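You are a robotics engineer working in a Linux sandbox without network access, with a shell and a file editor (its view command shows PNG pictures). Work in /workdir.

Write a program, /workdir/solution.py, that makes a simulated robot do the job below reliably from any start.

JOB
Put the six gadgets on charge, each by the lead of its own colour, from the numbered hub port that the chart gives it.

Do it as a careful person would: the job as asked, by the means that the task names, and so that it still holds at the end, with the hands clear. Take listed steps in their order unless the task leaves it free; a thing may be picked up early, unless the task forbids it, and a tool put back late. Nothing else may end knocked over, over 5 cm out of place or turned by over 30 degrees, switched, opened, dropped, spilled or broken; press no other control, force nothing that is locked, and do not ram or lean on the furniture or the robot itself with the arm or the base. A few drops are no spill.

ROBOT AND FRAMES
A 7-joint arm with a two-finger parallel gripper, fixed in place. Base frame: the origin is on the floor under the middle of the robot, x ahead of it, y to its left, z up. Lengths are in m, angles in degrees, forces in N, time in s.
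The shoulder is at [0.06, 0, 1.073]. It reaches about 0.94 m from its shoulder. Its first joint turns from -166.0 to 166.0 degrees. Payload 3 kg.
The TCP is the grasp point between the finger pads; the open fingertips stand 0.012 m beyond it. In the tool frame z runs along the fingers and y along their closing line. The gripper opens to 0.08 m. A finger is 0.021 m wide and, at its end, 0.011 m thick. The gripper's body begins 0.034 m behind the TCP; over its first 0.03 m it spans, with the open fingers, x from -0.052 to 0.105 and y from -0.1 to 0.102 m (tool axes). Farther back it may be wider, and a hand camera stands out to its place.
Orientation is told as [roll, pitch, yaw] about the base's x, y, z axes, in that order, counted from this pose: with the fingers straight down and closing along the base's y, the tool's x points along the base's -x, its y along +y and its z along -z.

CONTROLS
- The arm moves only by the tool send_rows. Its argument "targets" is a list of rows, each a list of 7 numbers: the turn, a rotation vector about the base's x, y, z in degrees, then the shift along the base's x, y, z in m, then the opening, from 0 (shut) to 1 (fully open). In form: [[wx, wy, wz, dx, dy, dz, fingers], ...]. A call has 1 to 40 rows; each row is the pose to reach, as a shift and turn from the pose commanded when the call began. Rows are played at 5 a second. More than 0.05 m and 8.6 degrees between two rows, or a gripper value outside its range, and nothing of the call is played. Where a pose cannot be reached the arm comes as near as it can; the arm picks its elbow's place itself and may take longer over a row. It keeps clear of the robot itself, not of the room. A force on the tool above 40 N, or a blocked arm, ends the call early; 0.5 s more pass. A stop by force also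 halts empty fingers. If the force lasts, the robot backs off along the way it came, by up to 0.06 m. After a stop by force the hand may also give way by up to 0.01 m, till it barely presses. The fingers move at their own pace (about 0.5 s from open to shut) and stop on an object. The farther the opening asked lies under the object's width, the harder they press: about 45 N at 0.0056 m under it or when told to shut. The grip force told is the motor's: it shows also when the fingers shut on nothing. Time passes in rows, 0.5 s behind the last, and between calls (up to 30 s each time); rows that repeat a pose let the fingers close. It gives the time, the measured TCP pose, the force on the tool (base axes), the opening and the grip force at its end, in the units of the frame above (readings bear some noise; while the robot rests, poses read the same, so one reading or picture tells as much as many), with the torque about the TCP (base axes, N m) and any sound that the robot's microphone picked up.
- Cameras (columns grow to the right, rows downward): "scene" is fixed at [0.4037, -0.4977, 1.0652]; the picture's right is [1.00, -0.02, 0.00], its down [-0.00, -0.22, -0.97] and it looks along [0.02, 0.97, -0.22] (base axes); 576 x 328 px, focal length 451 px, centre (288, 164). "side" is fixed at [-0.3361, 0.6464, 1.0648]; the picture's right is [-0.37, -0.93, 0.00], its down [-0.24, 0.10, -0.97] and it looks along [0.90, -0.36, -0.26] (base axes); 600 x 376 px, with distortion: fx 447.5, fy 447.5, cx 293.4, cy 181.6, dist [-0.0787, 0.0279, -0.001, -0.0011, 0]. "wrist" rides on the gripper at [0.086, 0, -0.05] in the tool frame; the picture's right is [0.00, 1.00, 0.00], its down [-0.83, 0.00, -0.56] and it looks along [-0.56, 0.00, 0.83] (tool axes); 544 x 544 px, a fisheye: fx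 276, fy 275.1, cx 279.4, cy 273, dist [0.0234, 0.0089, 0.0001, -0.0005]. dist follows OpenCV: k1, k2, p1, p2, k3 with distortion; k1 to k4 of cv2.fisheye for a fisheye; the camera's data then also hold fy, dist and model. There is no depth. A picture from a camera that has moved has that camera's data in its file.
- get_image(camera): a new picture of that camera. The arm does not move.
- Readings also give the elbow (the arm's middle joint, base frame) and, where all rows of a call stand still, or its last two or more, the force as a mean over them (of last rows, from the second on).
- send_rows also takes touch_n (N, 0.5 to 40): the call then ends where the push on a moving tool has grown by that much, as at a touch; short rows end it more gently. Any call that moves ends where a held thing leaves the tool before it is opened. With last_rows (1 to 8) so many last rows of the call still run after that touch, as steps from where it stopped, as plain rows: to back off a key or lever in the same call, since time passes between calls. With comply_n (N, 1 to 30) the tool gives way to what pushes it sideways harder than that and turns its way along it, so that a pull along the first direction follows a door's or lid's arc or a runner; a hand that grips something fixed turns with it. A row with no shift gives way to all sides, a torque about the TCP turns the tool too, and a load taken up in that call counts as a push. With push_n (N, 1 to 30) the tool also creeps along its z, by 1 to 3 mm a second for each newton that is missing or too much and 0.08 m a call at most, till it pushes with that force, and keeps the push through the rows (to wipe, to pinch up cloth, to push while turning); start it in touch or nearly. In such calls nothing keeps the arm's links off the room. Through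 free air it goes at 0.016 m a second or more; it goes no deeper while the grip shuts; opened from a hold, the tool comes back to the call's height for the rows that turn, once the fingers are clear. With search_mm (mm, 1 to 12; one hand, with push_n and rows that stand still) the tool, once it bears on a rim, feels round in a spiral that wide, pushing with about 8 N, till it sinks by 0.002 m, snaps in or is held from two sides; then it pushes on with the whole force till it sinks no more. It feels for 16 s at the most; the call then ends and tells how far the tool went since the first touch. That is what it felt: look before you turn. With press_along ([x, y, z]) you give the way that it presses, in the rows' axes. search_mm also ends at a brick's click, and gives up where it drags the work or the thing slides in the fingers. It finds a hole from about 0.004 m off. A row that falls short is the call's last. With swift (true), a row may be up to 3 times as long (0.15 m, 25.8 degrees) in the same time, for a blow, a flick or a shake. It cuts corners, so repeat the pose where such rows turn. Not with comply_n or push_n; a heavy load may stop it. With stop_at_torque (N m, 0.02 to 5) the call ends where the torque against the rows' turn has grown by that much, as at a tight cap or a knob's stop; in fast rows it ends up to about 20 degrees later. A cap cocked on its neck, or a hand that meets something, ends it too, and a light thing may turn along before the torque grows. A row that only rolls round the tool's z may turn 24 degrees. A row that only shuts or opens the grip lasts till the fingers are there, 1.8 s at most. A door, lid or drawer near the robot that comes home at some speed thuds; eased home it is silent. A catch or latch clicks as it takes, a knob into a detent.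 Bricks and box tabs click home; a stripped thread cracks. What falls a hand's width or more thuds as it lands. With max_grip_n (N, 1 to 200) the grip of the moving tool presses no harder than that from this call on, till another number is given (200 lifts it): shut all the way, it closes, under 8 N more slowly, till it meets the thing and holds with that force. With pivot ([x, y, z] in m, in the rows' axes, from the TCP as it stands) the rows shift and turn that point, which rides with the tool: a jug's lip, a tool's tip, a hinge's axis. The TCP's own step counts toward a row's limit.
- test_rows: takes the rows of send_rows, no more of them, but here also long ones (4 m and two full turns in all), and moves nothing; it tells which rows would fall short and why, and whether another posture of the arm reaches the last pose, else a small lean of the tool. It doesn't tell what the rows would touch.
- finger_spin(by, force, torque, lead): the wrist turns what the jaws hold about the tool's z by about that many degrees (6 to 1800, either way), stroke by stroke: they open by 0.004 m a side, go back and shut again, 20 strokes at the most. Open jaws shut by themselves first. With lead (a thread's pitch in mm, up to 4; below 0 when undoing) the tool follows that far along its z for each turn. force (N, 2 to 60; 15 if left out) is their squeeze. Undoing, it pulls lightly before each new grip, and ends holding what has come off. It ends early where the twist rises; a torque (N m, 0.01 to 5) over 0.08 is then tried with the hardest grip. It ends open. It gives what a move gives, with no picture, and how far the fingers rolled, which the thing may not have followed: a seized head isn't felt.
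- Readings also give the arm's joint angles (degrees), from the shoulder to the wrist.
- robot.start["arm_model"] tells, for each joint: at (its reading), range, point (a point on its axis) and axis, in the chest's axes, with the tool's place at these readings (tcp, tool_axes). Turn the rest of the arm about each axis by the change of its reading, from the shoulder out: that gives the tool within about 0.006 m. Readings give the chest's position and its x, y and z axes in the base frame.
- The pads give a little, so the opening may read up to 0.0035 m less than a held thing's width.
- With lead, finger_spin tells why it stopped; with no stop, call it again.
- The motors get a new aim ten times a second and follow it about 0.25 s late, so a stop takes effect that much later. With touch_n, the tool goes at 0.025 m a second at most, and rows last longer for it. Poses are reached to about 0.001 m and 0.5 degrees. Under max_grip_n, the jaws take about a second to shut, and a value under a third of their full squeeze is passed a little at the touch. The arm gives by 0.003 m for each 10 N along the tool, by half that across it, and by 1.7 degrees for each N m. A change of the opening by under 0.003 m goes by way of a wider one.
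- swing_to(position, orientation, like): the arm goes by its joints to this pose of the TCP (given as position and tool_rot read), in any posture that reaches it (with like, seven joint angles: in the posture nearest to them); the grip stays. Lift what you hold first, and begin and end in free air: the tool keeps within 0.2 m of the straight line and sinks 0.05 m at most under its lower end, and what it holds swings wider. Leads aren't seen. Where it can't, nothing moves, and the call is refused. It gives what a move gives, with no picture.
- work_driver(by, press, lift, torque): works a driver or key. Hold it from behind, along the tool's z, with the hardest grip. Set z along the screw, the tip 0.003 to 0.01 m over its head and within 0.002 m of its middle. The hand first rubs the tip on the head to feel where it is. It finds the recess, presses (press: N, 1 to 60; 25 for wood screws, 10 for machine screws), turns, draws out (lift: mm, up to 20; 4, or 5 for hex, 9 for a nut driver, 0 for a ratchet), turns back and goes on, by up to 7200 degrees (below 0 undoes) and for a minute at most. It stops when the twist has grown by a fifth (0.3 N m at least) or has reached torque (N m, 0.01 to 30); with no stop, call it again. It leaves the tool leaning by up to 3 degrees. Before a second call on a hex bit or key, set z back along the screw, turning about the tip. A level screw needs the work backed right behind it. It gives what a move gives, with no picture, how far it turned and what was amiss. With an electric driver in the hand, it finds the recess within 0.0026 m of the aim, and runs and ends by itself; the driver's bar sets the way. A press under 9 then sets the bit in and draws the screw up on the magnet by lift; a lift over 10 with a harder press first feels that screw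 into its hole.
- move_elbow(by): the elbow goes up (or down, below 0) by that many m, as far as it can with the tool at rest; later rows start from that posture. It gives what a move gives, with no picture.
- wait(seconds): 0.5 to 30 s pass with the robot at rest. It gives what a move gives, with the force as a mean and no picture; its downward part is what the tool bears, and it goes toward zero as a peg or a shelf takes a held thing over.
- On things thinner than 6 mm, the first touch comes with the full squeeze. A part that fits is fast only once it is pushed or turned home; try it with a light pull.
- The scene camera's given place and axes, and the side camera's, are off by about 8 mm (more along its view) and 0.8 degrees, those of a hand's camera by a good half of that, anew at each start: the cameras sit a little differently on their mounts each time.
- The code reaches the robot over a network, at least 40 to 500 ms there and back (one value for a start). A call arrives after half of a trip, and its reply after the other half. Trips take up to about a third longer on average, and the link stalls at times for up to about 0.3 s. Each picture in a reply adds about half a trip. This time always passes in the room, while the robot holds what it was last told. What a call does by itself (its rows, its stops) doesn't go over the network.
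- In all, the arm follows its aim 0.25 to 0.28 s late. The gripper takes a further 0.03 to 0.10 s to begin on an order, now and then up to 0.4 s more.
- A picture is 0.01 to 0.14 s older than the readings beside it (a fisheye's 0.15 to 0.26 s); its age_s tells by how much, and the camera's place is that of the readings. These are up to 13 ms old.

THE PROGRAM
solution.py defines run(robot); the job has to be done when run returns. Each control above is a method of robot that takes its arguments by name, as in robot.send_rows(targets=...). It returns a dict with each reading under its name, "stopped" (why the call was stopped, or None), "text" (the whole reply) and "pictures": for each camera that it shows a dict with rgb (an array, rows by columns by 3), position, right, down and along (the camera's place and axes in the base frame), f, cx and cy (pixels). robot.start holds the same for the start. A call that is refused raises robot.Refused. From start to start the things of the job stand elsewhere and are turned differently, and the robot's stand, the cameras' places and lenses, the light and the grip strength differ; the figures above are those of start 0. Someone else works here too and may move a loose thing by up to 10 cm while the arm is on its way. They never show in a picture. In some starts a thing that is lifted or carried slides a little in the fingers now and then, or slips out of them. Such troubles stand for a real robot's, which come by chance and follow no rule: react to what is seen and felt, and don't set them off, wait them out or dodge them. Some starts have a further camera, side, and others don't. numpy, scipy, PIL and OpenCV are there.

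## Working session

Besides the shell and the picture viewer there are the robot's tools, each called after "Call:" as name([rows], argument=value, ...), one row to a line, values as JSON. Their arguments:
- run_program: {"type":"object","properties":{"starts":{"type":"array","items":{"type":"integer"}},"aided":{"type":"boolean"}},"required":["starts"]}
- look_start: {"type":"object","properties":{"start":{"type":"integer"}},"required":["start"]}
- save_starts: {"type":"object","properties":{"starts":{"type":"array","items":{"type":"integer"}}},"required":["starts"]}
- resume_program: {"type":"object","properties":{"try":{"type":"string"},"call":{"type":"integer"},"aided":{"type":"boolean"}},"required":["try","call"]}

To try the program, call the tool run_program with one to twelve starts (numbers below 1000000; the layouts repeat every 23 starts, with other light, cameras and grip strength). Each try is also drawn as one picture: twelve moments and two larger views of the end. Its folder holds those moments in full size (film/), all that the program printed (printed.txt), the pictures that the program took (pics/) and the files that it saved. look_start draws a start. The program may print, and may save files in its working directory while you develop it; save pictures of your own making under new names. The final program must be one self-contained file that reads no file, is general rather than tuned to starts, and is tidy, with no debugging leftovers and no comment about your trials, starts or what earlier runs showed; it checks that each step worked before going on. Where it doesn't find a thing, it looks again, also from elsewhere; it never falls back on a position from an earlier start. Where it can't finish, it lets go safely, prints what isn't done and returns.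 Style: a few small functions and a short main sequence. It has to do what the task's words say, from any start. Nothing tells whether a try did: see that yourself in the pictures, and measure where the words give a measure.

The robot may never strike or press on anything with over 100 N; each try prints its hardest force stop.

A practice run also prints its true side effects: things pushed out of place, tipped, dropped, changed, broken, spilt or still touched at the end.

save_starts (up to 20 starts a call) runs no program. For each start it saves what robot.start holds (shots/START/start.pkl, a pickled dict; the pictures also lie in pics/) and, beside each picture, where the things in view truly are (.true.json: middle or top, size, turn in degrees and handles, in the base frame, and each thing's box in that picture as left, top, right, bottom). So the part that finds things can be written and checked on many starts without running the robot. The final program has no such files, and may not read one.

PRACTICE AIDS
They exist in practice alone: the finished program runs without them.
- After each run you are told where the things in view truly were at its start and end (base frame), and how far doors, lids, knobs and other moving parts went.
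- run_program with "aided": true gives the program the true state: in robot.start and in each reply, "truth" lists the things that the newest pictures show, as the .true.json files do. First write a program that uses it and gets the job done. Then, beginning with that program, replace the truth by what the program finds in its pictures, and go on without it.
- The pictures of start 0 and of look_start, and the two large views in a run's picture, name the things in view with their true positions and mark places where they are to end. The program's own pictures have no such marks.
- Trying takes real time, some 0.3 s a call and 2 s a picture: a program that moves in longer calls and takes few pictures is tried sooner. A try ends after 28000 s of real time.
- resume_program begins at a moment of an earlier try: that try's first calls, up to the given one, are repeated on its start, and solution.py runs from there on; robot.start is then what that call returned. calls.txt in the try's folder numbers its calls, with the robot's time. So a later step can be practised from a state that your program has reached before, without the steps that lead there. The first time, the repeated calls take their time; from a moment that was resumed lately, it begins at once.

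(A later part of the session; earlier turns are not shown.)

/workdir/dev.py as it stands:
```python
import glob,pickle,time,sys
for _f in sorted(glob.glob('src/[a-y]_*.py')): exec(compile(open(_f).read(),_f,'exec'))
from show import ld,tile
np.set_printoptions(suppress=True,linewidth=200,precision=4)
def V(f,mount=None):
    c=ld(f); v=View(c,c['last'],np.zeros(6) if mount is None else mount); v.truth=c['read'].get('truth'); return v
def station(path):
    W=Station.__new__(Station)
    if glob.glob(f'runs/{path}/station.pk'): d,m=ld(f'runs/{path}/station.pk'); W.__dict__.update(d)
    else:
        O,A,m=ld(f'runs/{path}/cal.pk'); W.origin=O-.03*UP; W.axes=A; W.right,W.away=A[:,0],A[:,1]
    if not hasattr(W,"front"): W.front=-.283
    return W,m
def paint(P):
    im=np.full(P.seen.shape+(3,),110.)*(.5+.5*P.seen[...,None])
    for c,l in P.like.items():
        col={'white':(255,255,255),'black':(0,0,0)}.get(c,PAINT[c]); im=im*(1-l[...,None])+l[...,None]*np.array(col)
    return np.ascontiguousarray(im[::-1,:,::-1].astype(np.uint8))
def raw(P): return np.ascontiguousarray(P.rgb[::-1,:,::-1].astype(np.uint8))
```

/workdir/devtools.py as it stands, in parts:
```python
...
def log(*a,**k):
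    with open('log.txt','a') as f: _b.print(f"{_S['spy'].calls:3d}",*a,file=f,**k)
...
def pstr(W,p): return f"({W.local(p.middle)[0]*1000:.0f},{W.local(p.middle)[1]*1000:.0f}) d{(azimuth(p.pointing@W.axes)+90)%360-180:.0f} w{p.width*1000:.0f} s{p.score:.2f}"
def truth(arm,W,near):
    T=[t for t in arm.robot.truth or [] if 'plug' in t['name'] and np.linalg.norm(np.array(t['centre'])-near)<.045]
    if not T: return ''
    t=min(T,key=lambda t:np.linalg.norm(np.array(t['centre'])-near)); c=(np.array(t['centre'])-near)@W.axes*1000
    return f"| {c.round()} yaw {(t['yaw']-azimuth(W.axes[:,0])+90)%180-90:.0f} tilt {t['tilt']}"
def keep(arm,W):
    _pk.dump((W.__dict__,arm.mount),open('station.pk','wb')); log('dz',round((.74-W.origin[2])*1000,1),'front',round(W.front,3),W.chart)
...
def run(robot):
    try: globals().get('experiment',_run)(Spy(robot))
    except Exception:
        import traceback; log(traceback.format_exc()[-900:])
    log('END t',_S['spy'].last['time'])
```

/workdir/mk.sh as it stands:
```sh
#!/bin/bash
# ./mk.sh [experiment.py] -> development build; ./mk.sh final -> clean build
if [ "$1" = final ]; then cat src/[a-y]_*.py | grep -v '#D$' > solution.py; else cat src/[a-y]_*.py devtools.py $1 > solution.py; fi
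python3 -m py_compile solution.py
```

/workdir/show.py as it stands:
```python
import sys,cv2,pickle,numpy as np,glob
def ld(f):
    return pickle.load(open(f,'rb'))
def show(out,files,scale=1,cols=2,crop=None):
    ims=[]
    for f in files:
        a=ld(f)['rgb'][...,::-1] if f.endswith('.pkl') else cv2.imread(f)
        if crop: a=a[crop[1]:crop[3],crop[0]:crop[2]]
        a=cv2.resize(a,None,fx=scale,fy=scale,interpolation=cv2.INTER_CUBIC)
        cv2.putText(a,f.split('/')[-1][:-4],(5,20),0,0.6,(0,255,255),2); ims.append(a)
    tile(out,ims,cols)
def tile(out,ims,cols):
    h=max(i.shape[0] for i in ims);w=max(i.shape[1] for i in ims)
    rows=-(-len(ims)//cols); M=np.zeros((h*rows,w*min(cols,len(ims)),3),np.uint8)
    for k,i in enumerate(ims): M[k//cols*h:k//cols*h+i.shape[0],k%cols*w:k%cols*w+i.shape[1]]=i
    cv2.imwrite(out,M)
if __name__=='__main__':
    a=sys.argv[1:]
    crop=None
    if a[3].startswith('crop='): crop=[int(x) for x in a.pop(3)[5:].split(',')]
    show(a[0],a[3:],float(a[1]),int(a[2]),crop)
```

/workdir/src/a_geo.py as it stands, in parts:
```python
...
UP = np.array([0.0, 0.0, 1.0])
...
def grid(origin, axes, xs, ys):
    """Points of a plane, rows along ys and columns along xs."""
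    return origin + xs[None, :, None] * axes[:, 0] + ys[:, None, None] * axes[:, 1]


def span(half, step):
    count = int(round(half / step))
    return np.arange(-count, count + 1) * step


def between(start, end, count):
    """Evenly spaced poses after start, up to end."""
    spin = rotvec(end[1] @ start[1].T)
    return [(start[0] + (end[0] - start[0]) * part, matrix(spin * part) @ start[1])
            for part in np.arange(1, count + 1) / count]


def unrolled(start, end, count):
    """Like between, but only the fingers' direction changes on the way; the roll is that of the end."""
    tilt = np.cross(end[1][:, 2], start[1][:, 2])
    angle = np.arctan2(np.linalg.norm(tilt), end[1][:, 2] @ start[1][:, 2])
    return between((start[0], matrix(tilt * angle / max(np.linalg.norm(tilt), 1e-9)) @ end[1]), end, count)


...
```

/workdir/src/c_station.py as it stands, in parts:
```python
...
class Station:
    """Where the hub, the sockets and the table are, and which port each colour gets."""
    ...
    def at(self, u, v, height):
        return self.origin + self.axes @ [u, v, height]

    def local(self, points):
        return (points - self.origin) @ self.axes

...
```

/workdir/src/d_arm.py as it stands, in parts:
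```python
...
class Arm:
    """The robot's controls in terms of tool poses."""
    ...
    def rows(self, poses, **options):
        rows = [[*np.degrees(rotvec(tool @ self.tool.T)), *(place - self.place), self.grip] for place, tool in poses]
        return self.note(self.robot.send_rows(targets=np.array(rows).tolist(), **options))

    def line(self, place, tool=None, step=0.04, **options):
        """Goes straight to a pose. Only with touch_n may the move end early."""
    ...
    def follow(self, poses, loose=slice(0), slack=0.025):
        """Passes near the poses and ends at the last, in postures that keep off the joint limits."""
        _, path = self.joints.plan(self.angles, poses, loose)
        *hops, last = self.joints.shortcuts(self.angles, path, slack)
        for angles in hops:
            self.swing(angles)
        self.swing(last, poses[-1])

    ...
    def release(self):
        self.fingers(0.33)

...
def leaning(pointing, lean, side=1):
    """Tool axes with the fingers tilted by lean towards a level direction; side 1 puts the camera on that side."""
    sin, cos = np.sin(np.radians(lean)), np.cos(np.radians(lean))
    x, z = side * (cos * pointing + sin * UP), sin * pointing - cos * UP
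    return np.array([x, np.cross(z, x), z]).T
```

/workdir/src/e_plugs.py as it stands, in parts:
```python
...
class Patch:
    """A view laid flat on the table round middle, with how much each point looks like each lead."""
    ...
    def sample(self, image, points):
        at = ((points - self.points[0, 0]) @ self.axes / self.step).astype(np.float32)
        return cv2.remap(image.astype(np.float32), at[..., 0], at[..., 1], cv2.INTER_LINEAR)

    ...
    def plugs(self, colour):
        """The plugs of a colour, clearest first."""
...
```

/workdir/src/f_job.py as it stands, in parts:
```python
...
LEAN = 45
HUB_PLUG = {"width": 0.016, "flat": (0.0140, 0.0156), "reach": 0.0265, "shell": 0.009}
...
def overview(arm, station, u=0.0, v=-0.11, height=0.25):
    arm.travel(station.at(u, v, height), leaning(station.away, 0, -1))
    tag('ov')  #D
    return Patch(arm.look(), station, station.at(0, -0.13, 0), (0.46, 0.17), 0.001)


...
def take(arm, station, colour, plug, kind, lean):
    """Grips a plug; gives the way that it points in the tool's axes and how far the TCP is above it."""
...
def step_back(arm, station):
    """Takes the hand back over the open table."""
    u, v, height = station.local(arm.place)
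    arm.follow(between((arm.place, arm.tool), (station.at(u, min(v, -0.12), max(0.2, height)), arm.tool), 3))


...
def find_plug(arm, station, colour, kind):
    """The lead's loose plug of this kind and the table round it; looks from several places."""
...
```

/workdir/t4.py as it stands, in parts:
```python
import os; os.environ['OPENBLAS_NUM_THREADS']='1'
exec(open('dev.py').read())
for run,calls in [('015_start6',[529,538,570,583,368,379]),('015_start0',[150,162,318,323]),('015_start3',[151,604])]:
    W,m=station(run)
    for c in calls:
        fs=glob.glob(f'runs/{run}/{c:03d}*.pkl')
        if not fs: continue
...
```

```bash
cd /workdir/runs && ls 010_start21 010_start6 | tr '\n' ' '; python3 ../show.py ../v/a.png 1.3 2 010_start21/*high.pkl $(ls 010_start21/*rolled.pkl | head -1) 010_start6/*high.pkl $(ls 010_start6/*rolled.pkl | head -1)
```

```text
010_start21: 000.pkl 001.pkl 002.pkl 003.pkl 004.pkl 005.pkl 006.pkl 007_pre.pkl 008_high.pkl 009_rolled.pkl 010_rolled.pkl 011_laid.pkl 012_above.pkl 013_back.pkl 014_end.pkl 015_end.pkl calls.txt film film.png log.txt pics printed.txt solution.py station.pk  010_start6: 000.pkl 001.pkl 002.pkl 003.pkl 004.pkl 005.pkl 006.pkl 007_pre.pkl 008_high.pkl 009_rolled.pkl 010_rolled.pkl 011_laid.pkl 012_above.pkl 013_back.pkl 014_end.pkl 015_end.pkl calls.txt film film.png log.txt pics printed.txt solution.py station.pk 
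```

View /workdir/v/a.png

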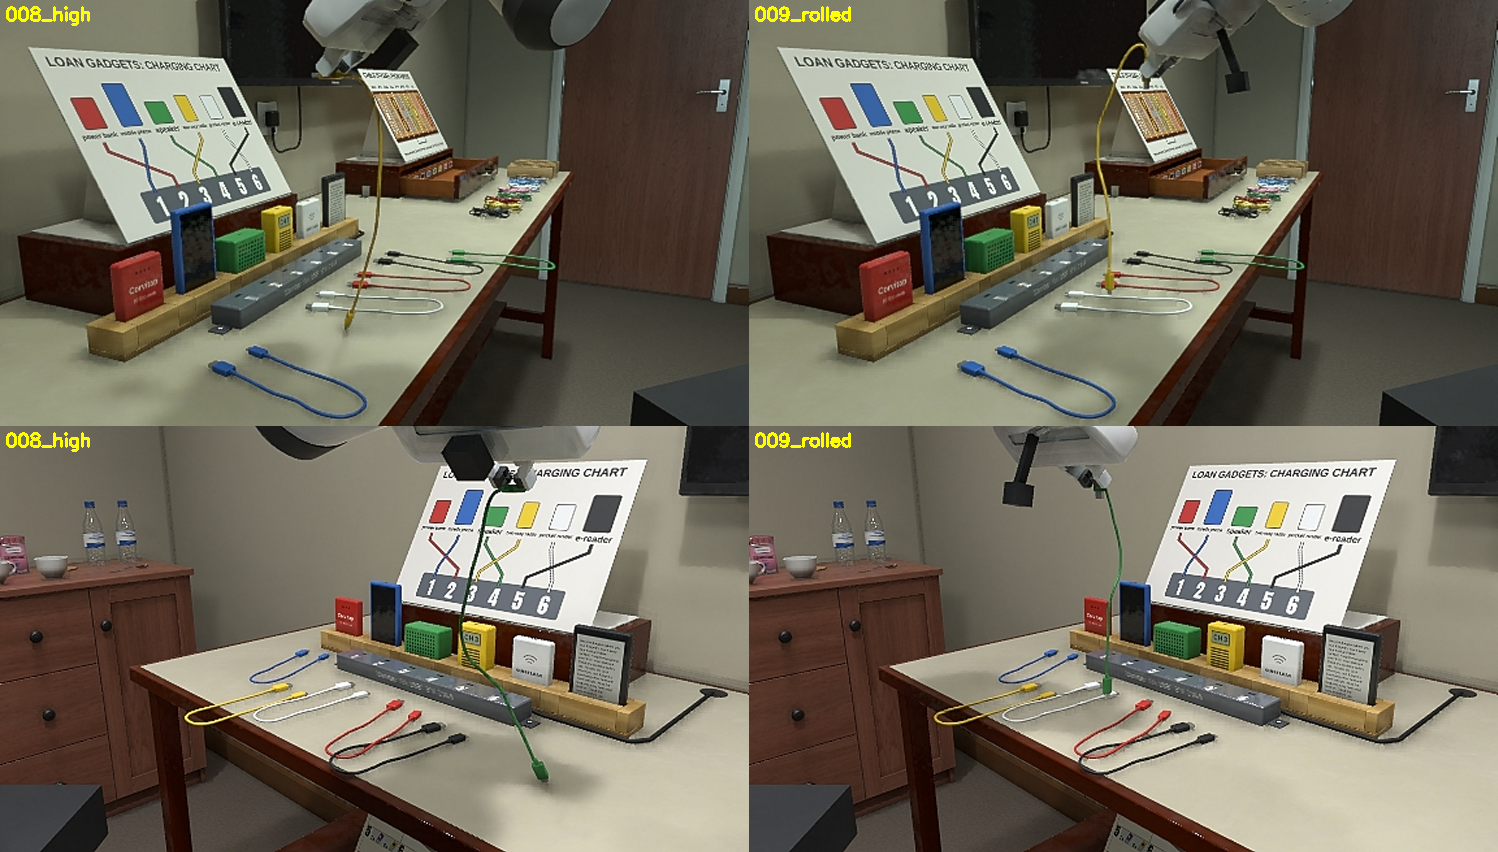

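```bash
cd /workdir && cat > exp.py <<'E'
def carry(arm,W,port,var):
    here,u,tool,flat=W.local(arm.place),W.local(port)[0],leaning(W.away,45,-1),leaning(W.away,45)
    now=(arm.place,arm.tool)
    if var==0:
        a=W.at(here[0],-.12,.13),arm.tool
        poses=between(now,a,2)+unrolled(a,(W.at(u,-.09,.16),tool),6)+[(W.at(u,-.04,.13),tool),(W.at(u,-.0125,.1),tool)]
        arm.follow(poses,loose=slice(1,8))
    elif var==1:
        a=W.at(here[0],-.17,.37),flat; b=W.at(u,-.19,.37),flat; c=W.at(u,-.13,.28),flat
        poses=between(now,a,4)+between(a,b,2)+[(W.at(u,-.17,.32),flat),c]+unrolled(c,(W.at(u,-.08,.23),tool),6)+[(W.at(u,-.04,.17),tool),(W.at(u,-.0125,.1),tool)]
        arm.follow(poses,loose=slice(8,14))
    else:
        a=W.at(here[0],-.16,.32),arm.tool; b=W.at(u,-.26,.32),tool
        poses=between(now,a,4)+unrolled(a,b,6)+[(W.at(u,v,h),tool) for v,h in [(-.27,.28),(-.22,.25),(-.15,.22),(-.08,.17),(-.0125,.1)]]
        arm.follow(poses,loose=slice(3,10))
def plug_in(arm,station,hole,kind):
    tool,down=leaning(station.away,LEAN,-1),[0,0,-1]
    rim=hole-(arm.held[1]-.0008)*station.away+kind["reach"]*UP; arm.sounds.clear()
    def st(t): log('  ',t,((arm.place-rim)@station.axes*1000).round(1),arm.sounds)
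    arm.line(rim+.005*UP,tool,step=.015); arm.line(arm.place-.022*UP,step=.002,touch_n=17); st('push')
    if 'snap' not in arm.sounds:
        arm.rows([(arm.place,arm.tool)]*3,push_n=16,search_mm=3,press_along=down); st('search')
    if 'snap' not in arm.sounds:
        arm.line(arm.place-.012*UP,step=.002,touch_n=20); st('push')
    arm.release(); arm.rows(between((arm.place,arm.tool),(arm.place-.05*arm.tool[:,2]+.02*UP,arm.tool),4))
def experiment(robot):
    arm=Arm(robot); W=Station(arm); keep(arm,W); var=VAR[START]
    for col in ('green','blue','red'):
      try:
        plug,_=find_plug(arm,W,col,HUB_PLUG); take(arm,W,col,plug,HUB_PLUG,45); port=W.ports[W.chart[col]]
        carry(arm,W,port,var); plug_in(arm,W,port,HUB_PLUG); step_back(arm,W)
        P=overview(arm,W); log('FREE',col,[pstr(W,p)+truth(arm,W,p.middle) for p in P.plugs(col)])
      except Trouble as e: log('trouble',e); arm.release(); step_back(arm,W)
VAR={0:0,21:0,20:1,2:1,5:2,13:2}
E
./mk.sh exp.py
```

```text
(no output)
```

Call:
run_program(starts=[0,21,20,2,5,13], aided=true)

```text
start 0: the program ran to its end; ended at 207 s after 100 calls; force stops 0; side effects: none; picture: runs/018_start0/film.png
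truly, at the start (base frame, m): charging lead middle [0.45, 0.244, 0.742]; hub plug middle [0.492, 0.332, 0.744], turned -23.0 degrees; gadget plug middle [0.54, 0.311, 0.744], turned -23.0 degrees; charging lead middle [0.146, 0.497, 0.742]; hub plug middle [0.232, 0.563, 0.744], turned -67.0 degrees; gadget plug middle [0.252, 0.515, 0.744], turned -67.0 degrees; charging lead middle [0.534, 0.105, 0.742]; hub plug middle [0.624, 0.165, 0.744], turned -70.0 degrees; gadget plug middle [0.641, 0.116, 0.744], turned -70.0 degrees; charging lead middle [0.248, 0.389, 0.742]; hub plug middle [0.333, 0.456, 0.744], turned -66.0 degrees; gadget plug middle [0.354, 0.408, 0.744], turned -66.0 degrees; charging lead middle [0.357, 0.349, 0.742]; hub plug middle [0.423, 0.435, 0.744], turned -52.0 degrees; gadget plug middle [0.455, 0.394, 0.744], turned -52.0 degrees; charging lead middle [0.451, 0.166, 0.742]
truly, at the end (base frame, m): charging lead middle [0.508, 0.429, 0.828]; hub plug middle [0.46, 0.495, 0.778], turned 135.0 degrees; gadget plug middle [0.541, 0.338, 0.748], turned 112.0 degrees; charging lead middle [0.364, 0.599, 0.796]; hub plug middle [0.417, 0.538, 0.777], turned 136.0 degrees; gadget plug middle [0.277, 0.515, 0.747], turned 144.0 degrees; charging lead middle [0.587, 0.306, 0.778]; hub plug middle [0.544, 0.41, 0.778], turned 133.0 degrees; gadget plug middle [0.638, 0.144, 0.746], turned 169.0 degrees; charging lead middle [0.248, 0.389, 0.742]; hub plug middle [0.333, 0.456, 0.744], turned -66.0 degrees; gadget plug middle [0.354, 0.408, 0.744], turned -66.0 degrees; charging lead middle [0.357, 0.349, 0.742]; hub plug middle [0.423, 0.435, 0.744], turned -52.0 degrees; gadget plug middle [0.455, 0.394, 0.744], turned -52.0 degrees;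 charging lead middle [0.451, 0.166, 0.742]

start 21: the program ran to its end; ended at 151 s after 95 calls; force stops 0; side effects: none; picture: runs/018_start21/film.png
truly, at the start (base frame, m): charging lead middle [0.547, 0.274, 0.742]; hub plug middle [0.576, 0.378, 0.744], turned -29.0 degrees; gadget plug middle [0.621, 0.352, 0.744], turned -29.0 degrees; charging lead middle [0.293, 0.537, 0.742]; hub plug middle [0.368, 0.616, 0.744], turned -57.0 degrees; gadget plug middle [0.395, 0.572, 0.744], turned -57.0 degrees; charging lead middle [0.605, 0.064, 0.74]; hub plug middle [0.636, 0.167, 0.744], turned -31.0 degrees; gadget plug middle [0.681, 0.14, 0.744], turned -31.0 degrees; charging lead middle [0.37, 0.428, 0.742]; hub plug middle [0.432, 0.516, 0.744], turned -49.0 degrees; gadget plug middle [0.466, 0.476, 0.744], turned -49.0 degrees; charging lead middle [0.481, 0.359, 0.742]; hub plug middle [0.507, 0.464, 0.744], turned -28.0 degrees; gadget plug middle [0.552, 0.439, 0.744], turned -28.0 degrees; charging lead middle [0.623, 0.202, 0.742]
truly, at the end (base frame, m): charging lead middle [0.634, 0.476, 0.828]; hub plug middle [0.566, 0.531, 0.778], turned 135.0 degrees; gadget plug middle [0.634, 0.379, 0.751], turned 85.0 degrees; charging lead middle [0.488, 0.638, 0.828]; hub plug middle [0.523, 0.573, 0.778], turned 135.0 degrees; gadget plug middle [0.424, 0.572, 0.748], turned 135.0 degrees; charging lead middle [0.714, 0.35, 0.805]; hub plug middle [0.651, 0.446, 0.778], turned 135.0 degrees; gadget plug middle [0.695, 0.214, 0.745], turned -18.0 degrees; charging lead middle [0.37, 0.428, 0.742]; hub plug middle [0.432, 0.516, 0.744], turned -49.0 degrees; gadget plug middle [0.466, 0.476, 0.744], turned -49.0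 degrees; charging lead middle [0.481, 0.359, 0.742]; hub plug middle [0.507, 0.464, 0.744], turned -28.0 degrees; gadget plug middle [0.552, 0.439, 0.744], turned -28.0 degrees; charging lead middle [0.624, 0.201, 0.742]

start 20: the program ran to its end; ended at 203 s after 111 calls; force stops 0; side effects: none; picture: runs/018_start20/film.png
truly, at the start (base frame, m): charging lead middle [0.546, 0.118, 0.742]; hub plug middle [0.589, 0.217, 0.744], turned -37.0 degrees; gadget plug middle [0.63, 0.185, 0.744], turned -37.0 degrees; charging lead middle [0.323, 0.438, 0.742]; hub plug middle [0.404, 0.509, 0.744], turned -62.0 degrees; gadget plug middle [0.428, 0.463, 0.744], turned -62.0 degrees; charging lead middle [0.607, -0.052, 0.742]; hub plug middle [0.666, 0.038, 0.744], turned -47.0 degrees; gadget plug middle [0.701, 0.0, 0.744], turned -47.0 degrees; charging lead middle [0.383, 0.216, 0.742]; hub plug middle [0.397, 0.323, 0.744], turned -21.0 degrees; gadget plug middle [0.445, 0.304, 0.744], turned -21.0 degrees; charging lead middle [0.478, 0.227, 0.742]; hub plug middle [0.542, 0.315, 0.744], turned -50.0 degrees; gadget plug middle [0.575, 0.275, 0.744], turned -50.0 degrees; charging lead middle [0.591, 0.063, 0.742]
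truly, at the end (base frame, m): charging lead middle [0.48, 0.408, 0.788]; hub plug middle [0.566, 0.389, 0.778], turned 134.0 degrees; gadget plug middle [0.401, 0.287, 0.749], turned 150.0 degrees; charging lead middle [0.459, 0.463, 0.772]; hub plug middle [0.523, 0.432, 0.778], turned 136.0 degrees; gadget plug middle [0.386, 0.345, 0.747], turned 152.0 degrees; charging lead middle [0.514, 0.37, 0.776]; hub plug middle [0.416, 0.28, 0.747], turned -96.0 degrees; gadget plug middle [0.491, 0.383, 0.754], turned -54.0 degrees; charging lead middle [0.385, 0.216, 0.742]; hub plug middle [0.412, 0.318, 0.744], turned -31.0 degrees; gadget plug middle [0.445, 0.304, 0.744], turned -20.0 degrees; charging lead middle [0.475, 0.231, 0.742]; hub plug middle [0.542, 0.315, 0.744], turned -51.0 degrees; gadget plug middle [0.575, 0.275, 0.744], turned -50.0 degrees; charging lead middle [0.591, 0.063, 0.742]

start 2: the program ran to its end; ended at 206 s after 107 calls; force stops 0; side effects: none; picture: runs/018_start2/film.png
truly, at the start (base frame, m): charging lead middle [0.43, 0.207, 0.742]; hub plug middle [0.509, 0.281, 0.744], turned -61.0 degrees; gadget plug middle [0.534, 0.235, 0.744], turned -61.0 degrees; charging lead middle [0.156, 0.471, 0.742]; hub plug middle [0.256, 0.513, 0.744], turned -81.0 degrees; gadget plug middle [0.263, 0.461, 0.744], turned -81.0 degrees; charging lead middle [0.604, 0.109, 0.742]; hub plug middle [0.666, 0.197, 0.744], turned -49.0 degrees; gadget plug middle [0.699, 0.157, 0.744], turned -49.0 degrees; charging lead middle [0.252, 0.34, 0.742]; hub plug middle [0.312, 0.443, 0.744], turned -34.0 degrees; gadget plug middle [0.329, 0.392, 0.744], turned -34.0 degrees; charging lead middle [0.355, 0.298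, 0.742]; hub plug middle [0.432, 0.371, 0.744], turned -59.0 degrees; gadget plug middle [0.458, 0.329, 0.744], turned -65.0 degrees; charging lead middle [0.504, 0.081, 0.742]
truly, at the end (base frame, m): charging lead middle [0.413, 0.438, 0.771]; hub plug middle [0.495, 0.46, 0.778], turned 135.0 degrees; gadget plug middle [0.367, 0.289, 0.747], turned 165.0 degrees; charging lead middle [0.392, 0.556, 0.786]; hub plug middle [0.453, 0.502, 0.777], turned 137.0 degrees; gadget plug middle [0.306, 0.461, 0.747], turned 146.0 degrees; charging lead middle [0.602, 0.294, 0.784]; hub plug middle [0.58, 0.375, 0.778], turned 134.0 degrees; gadget plug middle [0.493, 0.243, 0.747], turned -68.0 degrees; charging lead middle [0.259, 0.337, 0.742]; hub plug middle [0.313, 0.443, 0.744], turned -32.0 degrees; gadget plug middle [0.332, 0.393, 0.744], turned -28.0 degrees; charging lead middle [0.354, 0.298, 0.742]; hub plug middle [0.432, 0.371, 0.744], turned -59.0 degrees; gadget plug middle [0.458, 0.329, 0.744], turned -64.0 degrees; charging lead middle [0.504, 0.081, 0.742]

start 5: the program ran to its end; ended at 170 s after 104 calls; force stops 0; side effects: none; picture: runs/018_start5/film.png
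truly, at the start (base frame, m): charging lead middle [0.549, 0.151, 0.742]; hub plug middle [0.591, 0.25, 0.744], turned -37.0 degrees; gadget plug middle [0.632, 0.219, 0.744], turned -37.0 degrees; charging lead middle [0.248, 0.38, 0.742]; hub plug middle [0.34, 0.437, 0.744], turned -72.0 degrees; gadget plug middle [0.355, 0.388, 0.744], turned -72.0 degrees; charging lead middle [0.804, 0.025, 0.742]; hub plug middle [0.834, 0.129, 0.744], turned -30.0 degrees; gadget plug middle [0.878, 0.102, 0.744], turned -30.0 degrees; charging lead middle [0.391, 0.368, 0.742]; hub plug middle [0.477, 0.436, 0.744], turned -69.0 degrees; gadget plug middle [0.495, 0.387, 0.744], turned -69.0 degrees; charging lead middle [0.474, 0.23, 0.742]; hub plug middle [0.512, 0.332, 0.744], turned -34.0 degrees; gadget plug middle [0.554, 0.302, 0.744], turned -34.0 degrees; charging lead middle [0.625, 0.082, 0.742]
truly, at the end (base frame, m): charging lead middle [0.601, 0.353, 0.775]; hub plug middle [0.601, 0.424, 0.778], turned 135.0 degrees; gadget plug middle [0.535, 0.219, 0.746], turned 110.0 degrees; charging lead middle [0.485, 0.497, 0.768]; hub plug middle [0.559, 0.467, 0.778], turned 135.0 degrees; gadget plug middle [0.394, 0.382, 0.746], turned 147.0 degrees; charging lead middle [0.719, 0.252, 0.782]; hub plug middle [0.686, 0.34, 0.778], turned 135.0 degrees; gadget plug middle [0.616, 0.157, 0.744], turned -56.0 degrees; charging lead middle [0.391, 0.368, 0.742]; hub plug middle [0.477, 0.436, 0.744], turned -69.0 degrees; gadget plug middle [0.495, 0.387, 0.744], turned -69.0 degrees; charging lead middle [0.474, 0.23, 0.742]; hub plug middle [0.512, 0.332, 0.744], turned -34.0 degrees; gadget plug middle [0.554, 0.302, 0.744], turned -34.0 degrees; charging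 lead middle [0.625, 0.082, 0.742]

start 13: the program ran to its end; ended at 202 s after 115 calls; force stops 0; side effects: none; picture: runs/018_start13/film.png
truly, at the start (base frame, m): charging lead middle [0.415, 0.253, 0.742]; hub plug middle [0.49, 0.331, 0.744], turned -58.0 degrees; gadget plug middle [0.517, 0.286, 0.744], turned -58.0 degrees; charging lead middle [0.199, 0.41, 0.743]; hub plug middle [0.224, 0.522, 0.744], turned -23.0 degrees; gadget plug middle [0.254, 0.49, 0.744], turned -16.0 degrees; charging lead middle [0.51, 0.14, 0.742]; hub plug middle [0.61, 0.181, 0.744], turned -81.0 degrees; gadget plug middle [0.617, 0.13, 0.744], turned -81.0 degrees; charging lead middle [0.237, 0.365, 0.743]; hub plug middle [0.303, 0.443, 0.744], turned -57.0 degrees; gadget plug middle [0.339, 0.411, 0.744], turned -53.0 degrees; charging lead middle [0.36, 0.299, 0.742]; hub plug middle [0.414, 0.393, 0.744], turned -45.0 degrees; gadget plug middle [0.451, 0.356, 0.744], turned -45.0 degrees; charging lead middle [0.432, 0.141, 0.743]
truly, at the end (base frame, m): charging lead middle [0.376, 0.476, 0.767]; hub plug middle [0.459, 0.495, 0.778], turned 136.0 degrees; gadget plug middle [0.33, 0.33, 0.749], turned 168.0 degrees; charging lead middle [0.351, 0.585, 0.78]; hub plug middle [0.417, 0.538, 0.777], turned 135.0 degrees; gadget plug middle [0.269, 0.478, 0.744], turned 146.0 degrees; charging lead middle [0.463, 0.447, 0.783]; hub plug middle [0.544, 0.41, 0.777], turned 136.0 degrees; gadget plug middle [0.389, 0.33, 0.745], turned 164.0 degrees; charging lead middle [0.292, 0.516, 0.755]; hub plug middle [0.324, 0.428, 0.744], turned -140.0 degrees; gadget plug middle [0.31, 0.414, 0.744], turned -161.0 degrees; charging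 lead middle [0.351, 0.307, 0.742]; hub plug middle [0.414, 0.393, 0.744], turned -50.0 degrees; gadget plug middle [0.45, 0.355, 0.744], turned -52.0 degrees; charging lead middle [0.428, 0.151, 0.742]
```

```bash
cd /workdir; for s in 0 21 20 2 5 13; do echo "## $s"; grep -v -E 'UNLIKE|REFUSED|hover|dz|see' runs/018_start$s/log.txt | sed -E "s/[][']//g; s/ +/ /g" | cut -c1-150; done
cat > ovs.py <<'E'
import os; os.environ['OPENBLAS_NUM_THREADS']='1'
exec(open('dev.py').read())
# ovs.py cols run:call ...   flattened overviews (call 'last' = last overview)
ims=[]
for a in sys.argv[2:]:
    if ':' in a: run,a=a.split(':')
    W,m=station(run); f=sorted(glob.glob(f'runs/{run}/*_ov.pkl'))[-1] if a=='last' else glob.glob(f'runs/{run}/{int(a):03d}*.pkl')[0]
    pts=grid(W.at(0,-.09,.004),W.axes,span(.39,.0012),span(.23,.0012))
    im=np.ascontiguousarray(V(f,m).sample(pts)[::-1,:,::-1].astype(np.uint8)); cv2.putText(im,run[4:]+' '+a,(5,20),0,.6,(0,255,255),2); ims.append(im)
tile('v/a.png',ims,int(sys.argv[1]))
E
python3 ovs.py 2 018_start{0,21,20,2,5,13}:last
```

```text
## 0
 32 took lean 45 skew 6 above 2.3 w 0.0146
 39 push -0.7 0.1 -1.7 
 40 search -1.4 -0.1 -8. snap
 49 FREE green (285,-119) d-115 w8 s0.71| -2. -3. 3. yaw 34 tilt 90
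 59 took lean 45 skew 0 above 0.9 w 0.0148
 66 push -0.6 0.7 -7.8 snap
 72 FREE blue 
 84 took lean 45 skew 0 above 1.1 w 0.0149
 91 push -0.3 0.5 -8.3 snap
100 FREE red (76,-49) d-117 w8 s0.76| 1. -4. 5. yaw -23 tilt 79
100 END t 206.2
## 21
 34 took lean 45 skew 0 above 2.8 w 0.015
 41 push 0.2 0.3 -8.7 snap
 49 FREE green (223,-129) d-157 w10 s0.74| 2. -4. 0. yaw 27 tilt 84
 60 took lean 45 skew 0 above 0.2 w 0.015
 67 push -0.2 -1. -8.9 snap
 74 FREE blue (-225,-67) d-159 w10 s0.76| 5. -5. 3. yaw 0 tilt 67
 85 took lean 45 skew 0 above -0.1 w 0.0149
 92 trouble the arm fell short
 94 END t 151.2
## 20
 30 took lean 45 skew 0 above 1.7 w 0.0148
 39 push 0.4 -0.6 -9.5 snap
 46 FREE green (31,-163) d159 w12 s0.77| -1. -6. 3. yaw -20 tilt 87
 57 took lean 45 skew 0 above 0.8 w 0.0149
 68 push 0.3 -0.7 -9.2 snap
 74 FREE blue 
 90 took lean 45 skew 0 above 2.7 w 0.0152
 94 HEARD pop
102 push 0.1 -0.5 -6.7 snap
109 FREE red (-138,-186) d-161 w10 s0.61| 4. -4. 6. yaw 15 tilt 86
109 END t 202.3
## 2
 30 took lean 45 skew 0 above 1.8 w 0.0146
 40 push -0.1 -0.6 -11.5 snap
 49 FREE green 
 59 took lean 45 skew 0 above 0.9 w 0.0147
 68 push -1. -0.3 -0.2 
 69 search -0.4 -1.7 -9.3 snap
 75 FREE blue (-227,-128) d-171 w8 s0.67| 2. -5. 2. yaw 11 tilt 90
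 87 took lean 45 skew -6 above 1.4 w 0.0148
 99 push -0.5 -0.6 -10.3 snap
105 FREE red 
105 END t 205.5
## 5
 31 took lean 45 skew 0 above 0.3 w 0.0148
 39 push 1.6 0.6 -1.5 
 40 search -1.3 -0.6 -10.9 snap
 47 FREE green (110,-174) d169 w9 s0.73| -1. -5. -1. yaw -11 tilt 90
 57 took lean 45 skew 0 above 0.3 w 0.0146
 68 push -0.8 -0.5 -9.9 snap
 75 FREE blue (-208,-172) d-169 w10 s0.74| 1. -5. 1. yaw 12 tilt 90
 87 took lean 45 skew 0 above 1.6 w 0.0149
 95 push -0.5 -1. -9.4 snap
103 FREE red (8,-187) d-177 w7 s0.81| -1. -5. 1. yaw -25 tilt 90
103 END t 170.0
## 13
 31 took lean 45 skew 0 above 1.6 w 0.0148
 43 push -0.3 -0.4 -11.1 snap
 52 FREE green (-21,-175) d-165 w12 s0.78| 0. -4. -1. yaw 16 tilt 87
 63 took lean 45 skew -6 above 0.9 w 0.0148
 75 push -0.6 0.2 -9.7 snap
 81 FREE blue (-213,-144) d-167 w11 s0.66| -1. -3. -1. yaw 11 tilt 90
 93 took lean 45 skew -6 above 1.6 w 0.015
102 push 2.8 0.1 2.9 
103 search -0.8 -1.8 -9.3 snap
109 FREE red (-68,-205) d-149 w12 s0.79| 2. -3. 4. yaw 33 tilt 96
109 END t 201.1
```

View /workdir/v/a.png

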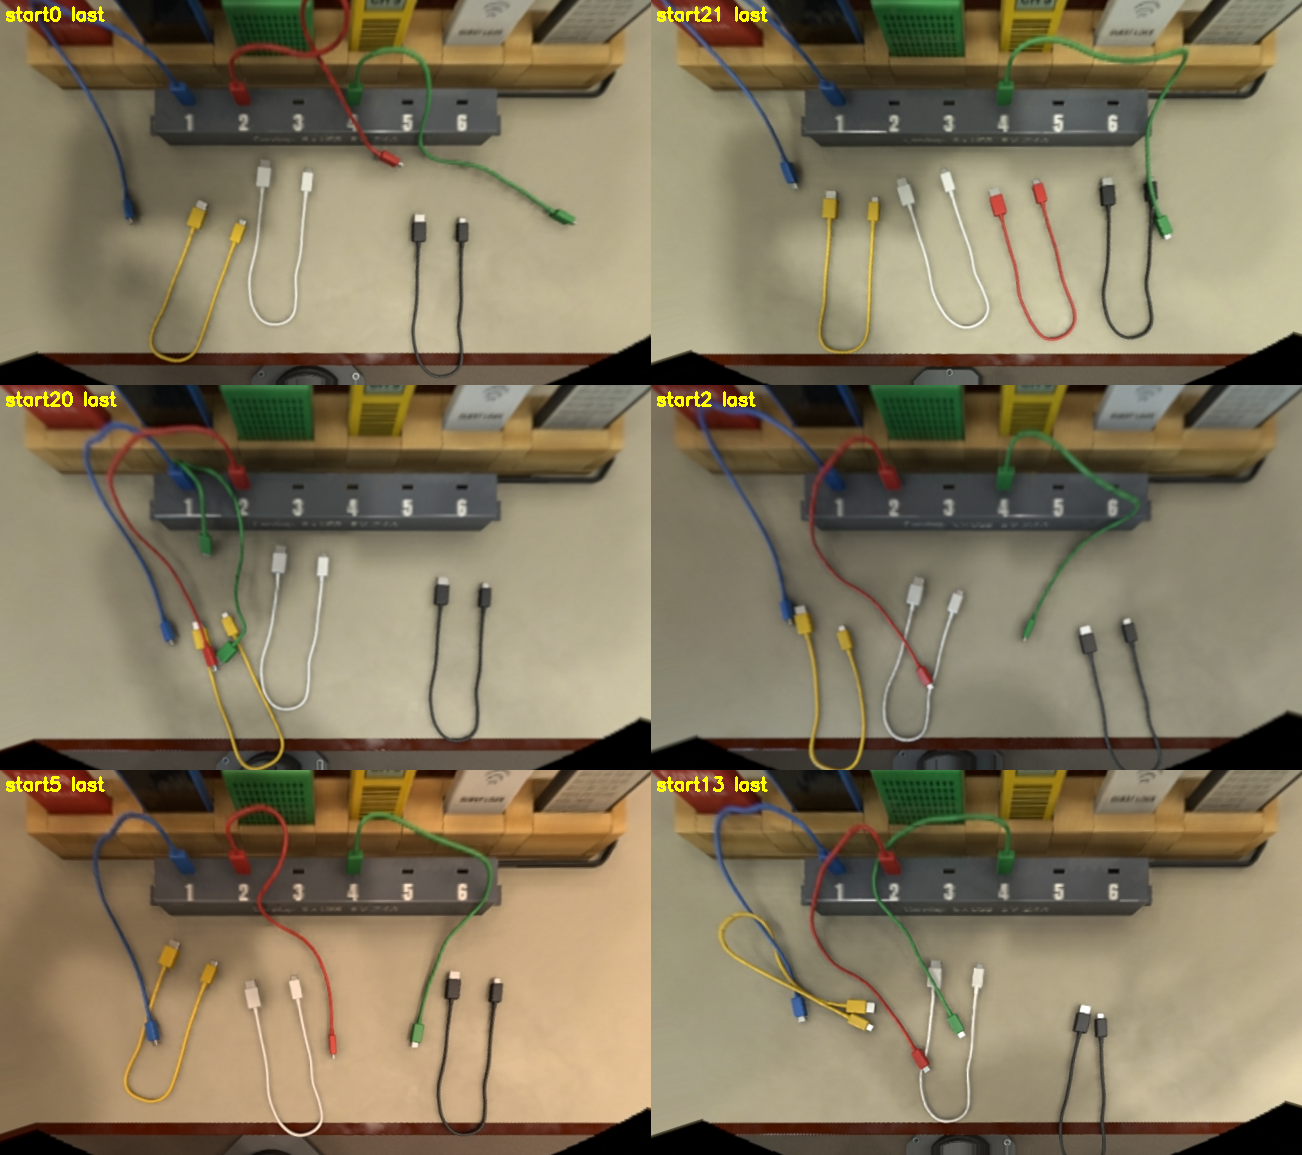

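```bash
cd /workdir && cat > t5.py <<'E'
import os; os.environ['OPENBLAS_NUM_THREADS']='1'
exec(open('dev.py').read())
ims=[]
for run,c,col in [('015_start0',115,'white'),('015_start6',254,'white'),('015_start3',151,'white'),('015_start0',185,'white'),('015_start3',131,'white'),('018_start0',72,'blue'),('018_start2',49,'green'),('015_start3',628,'red')]:
    W,m=station(run); f=glob.glob(f'runs/{run}/{c:03d}*.pkl')[0]; v=V(f,m)
    mid={131:W.at(.19,-.12,0),72:W.at(-.2,-.11,0),49:W.at(0,-.16,0),628:W.at(-.137,-.244,0)}.get(c,v.tcp)
    P=Patch(v,W,mid,(.06,.06),.0005)
    a=np.hstack([raw(P),np.repeat((P.like[col][::-1,:,None]*255).astype(np.uint8),3,2)]); cv2.putText(a,f'{run[4:]} {c}',(5,20),0,.6,(0,255,255),2); ims.append(a)
tile('v/a.png',ims,3)
E
python3 t5.py
```

```text
(no output)
```

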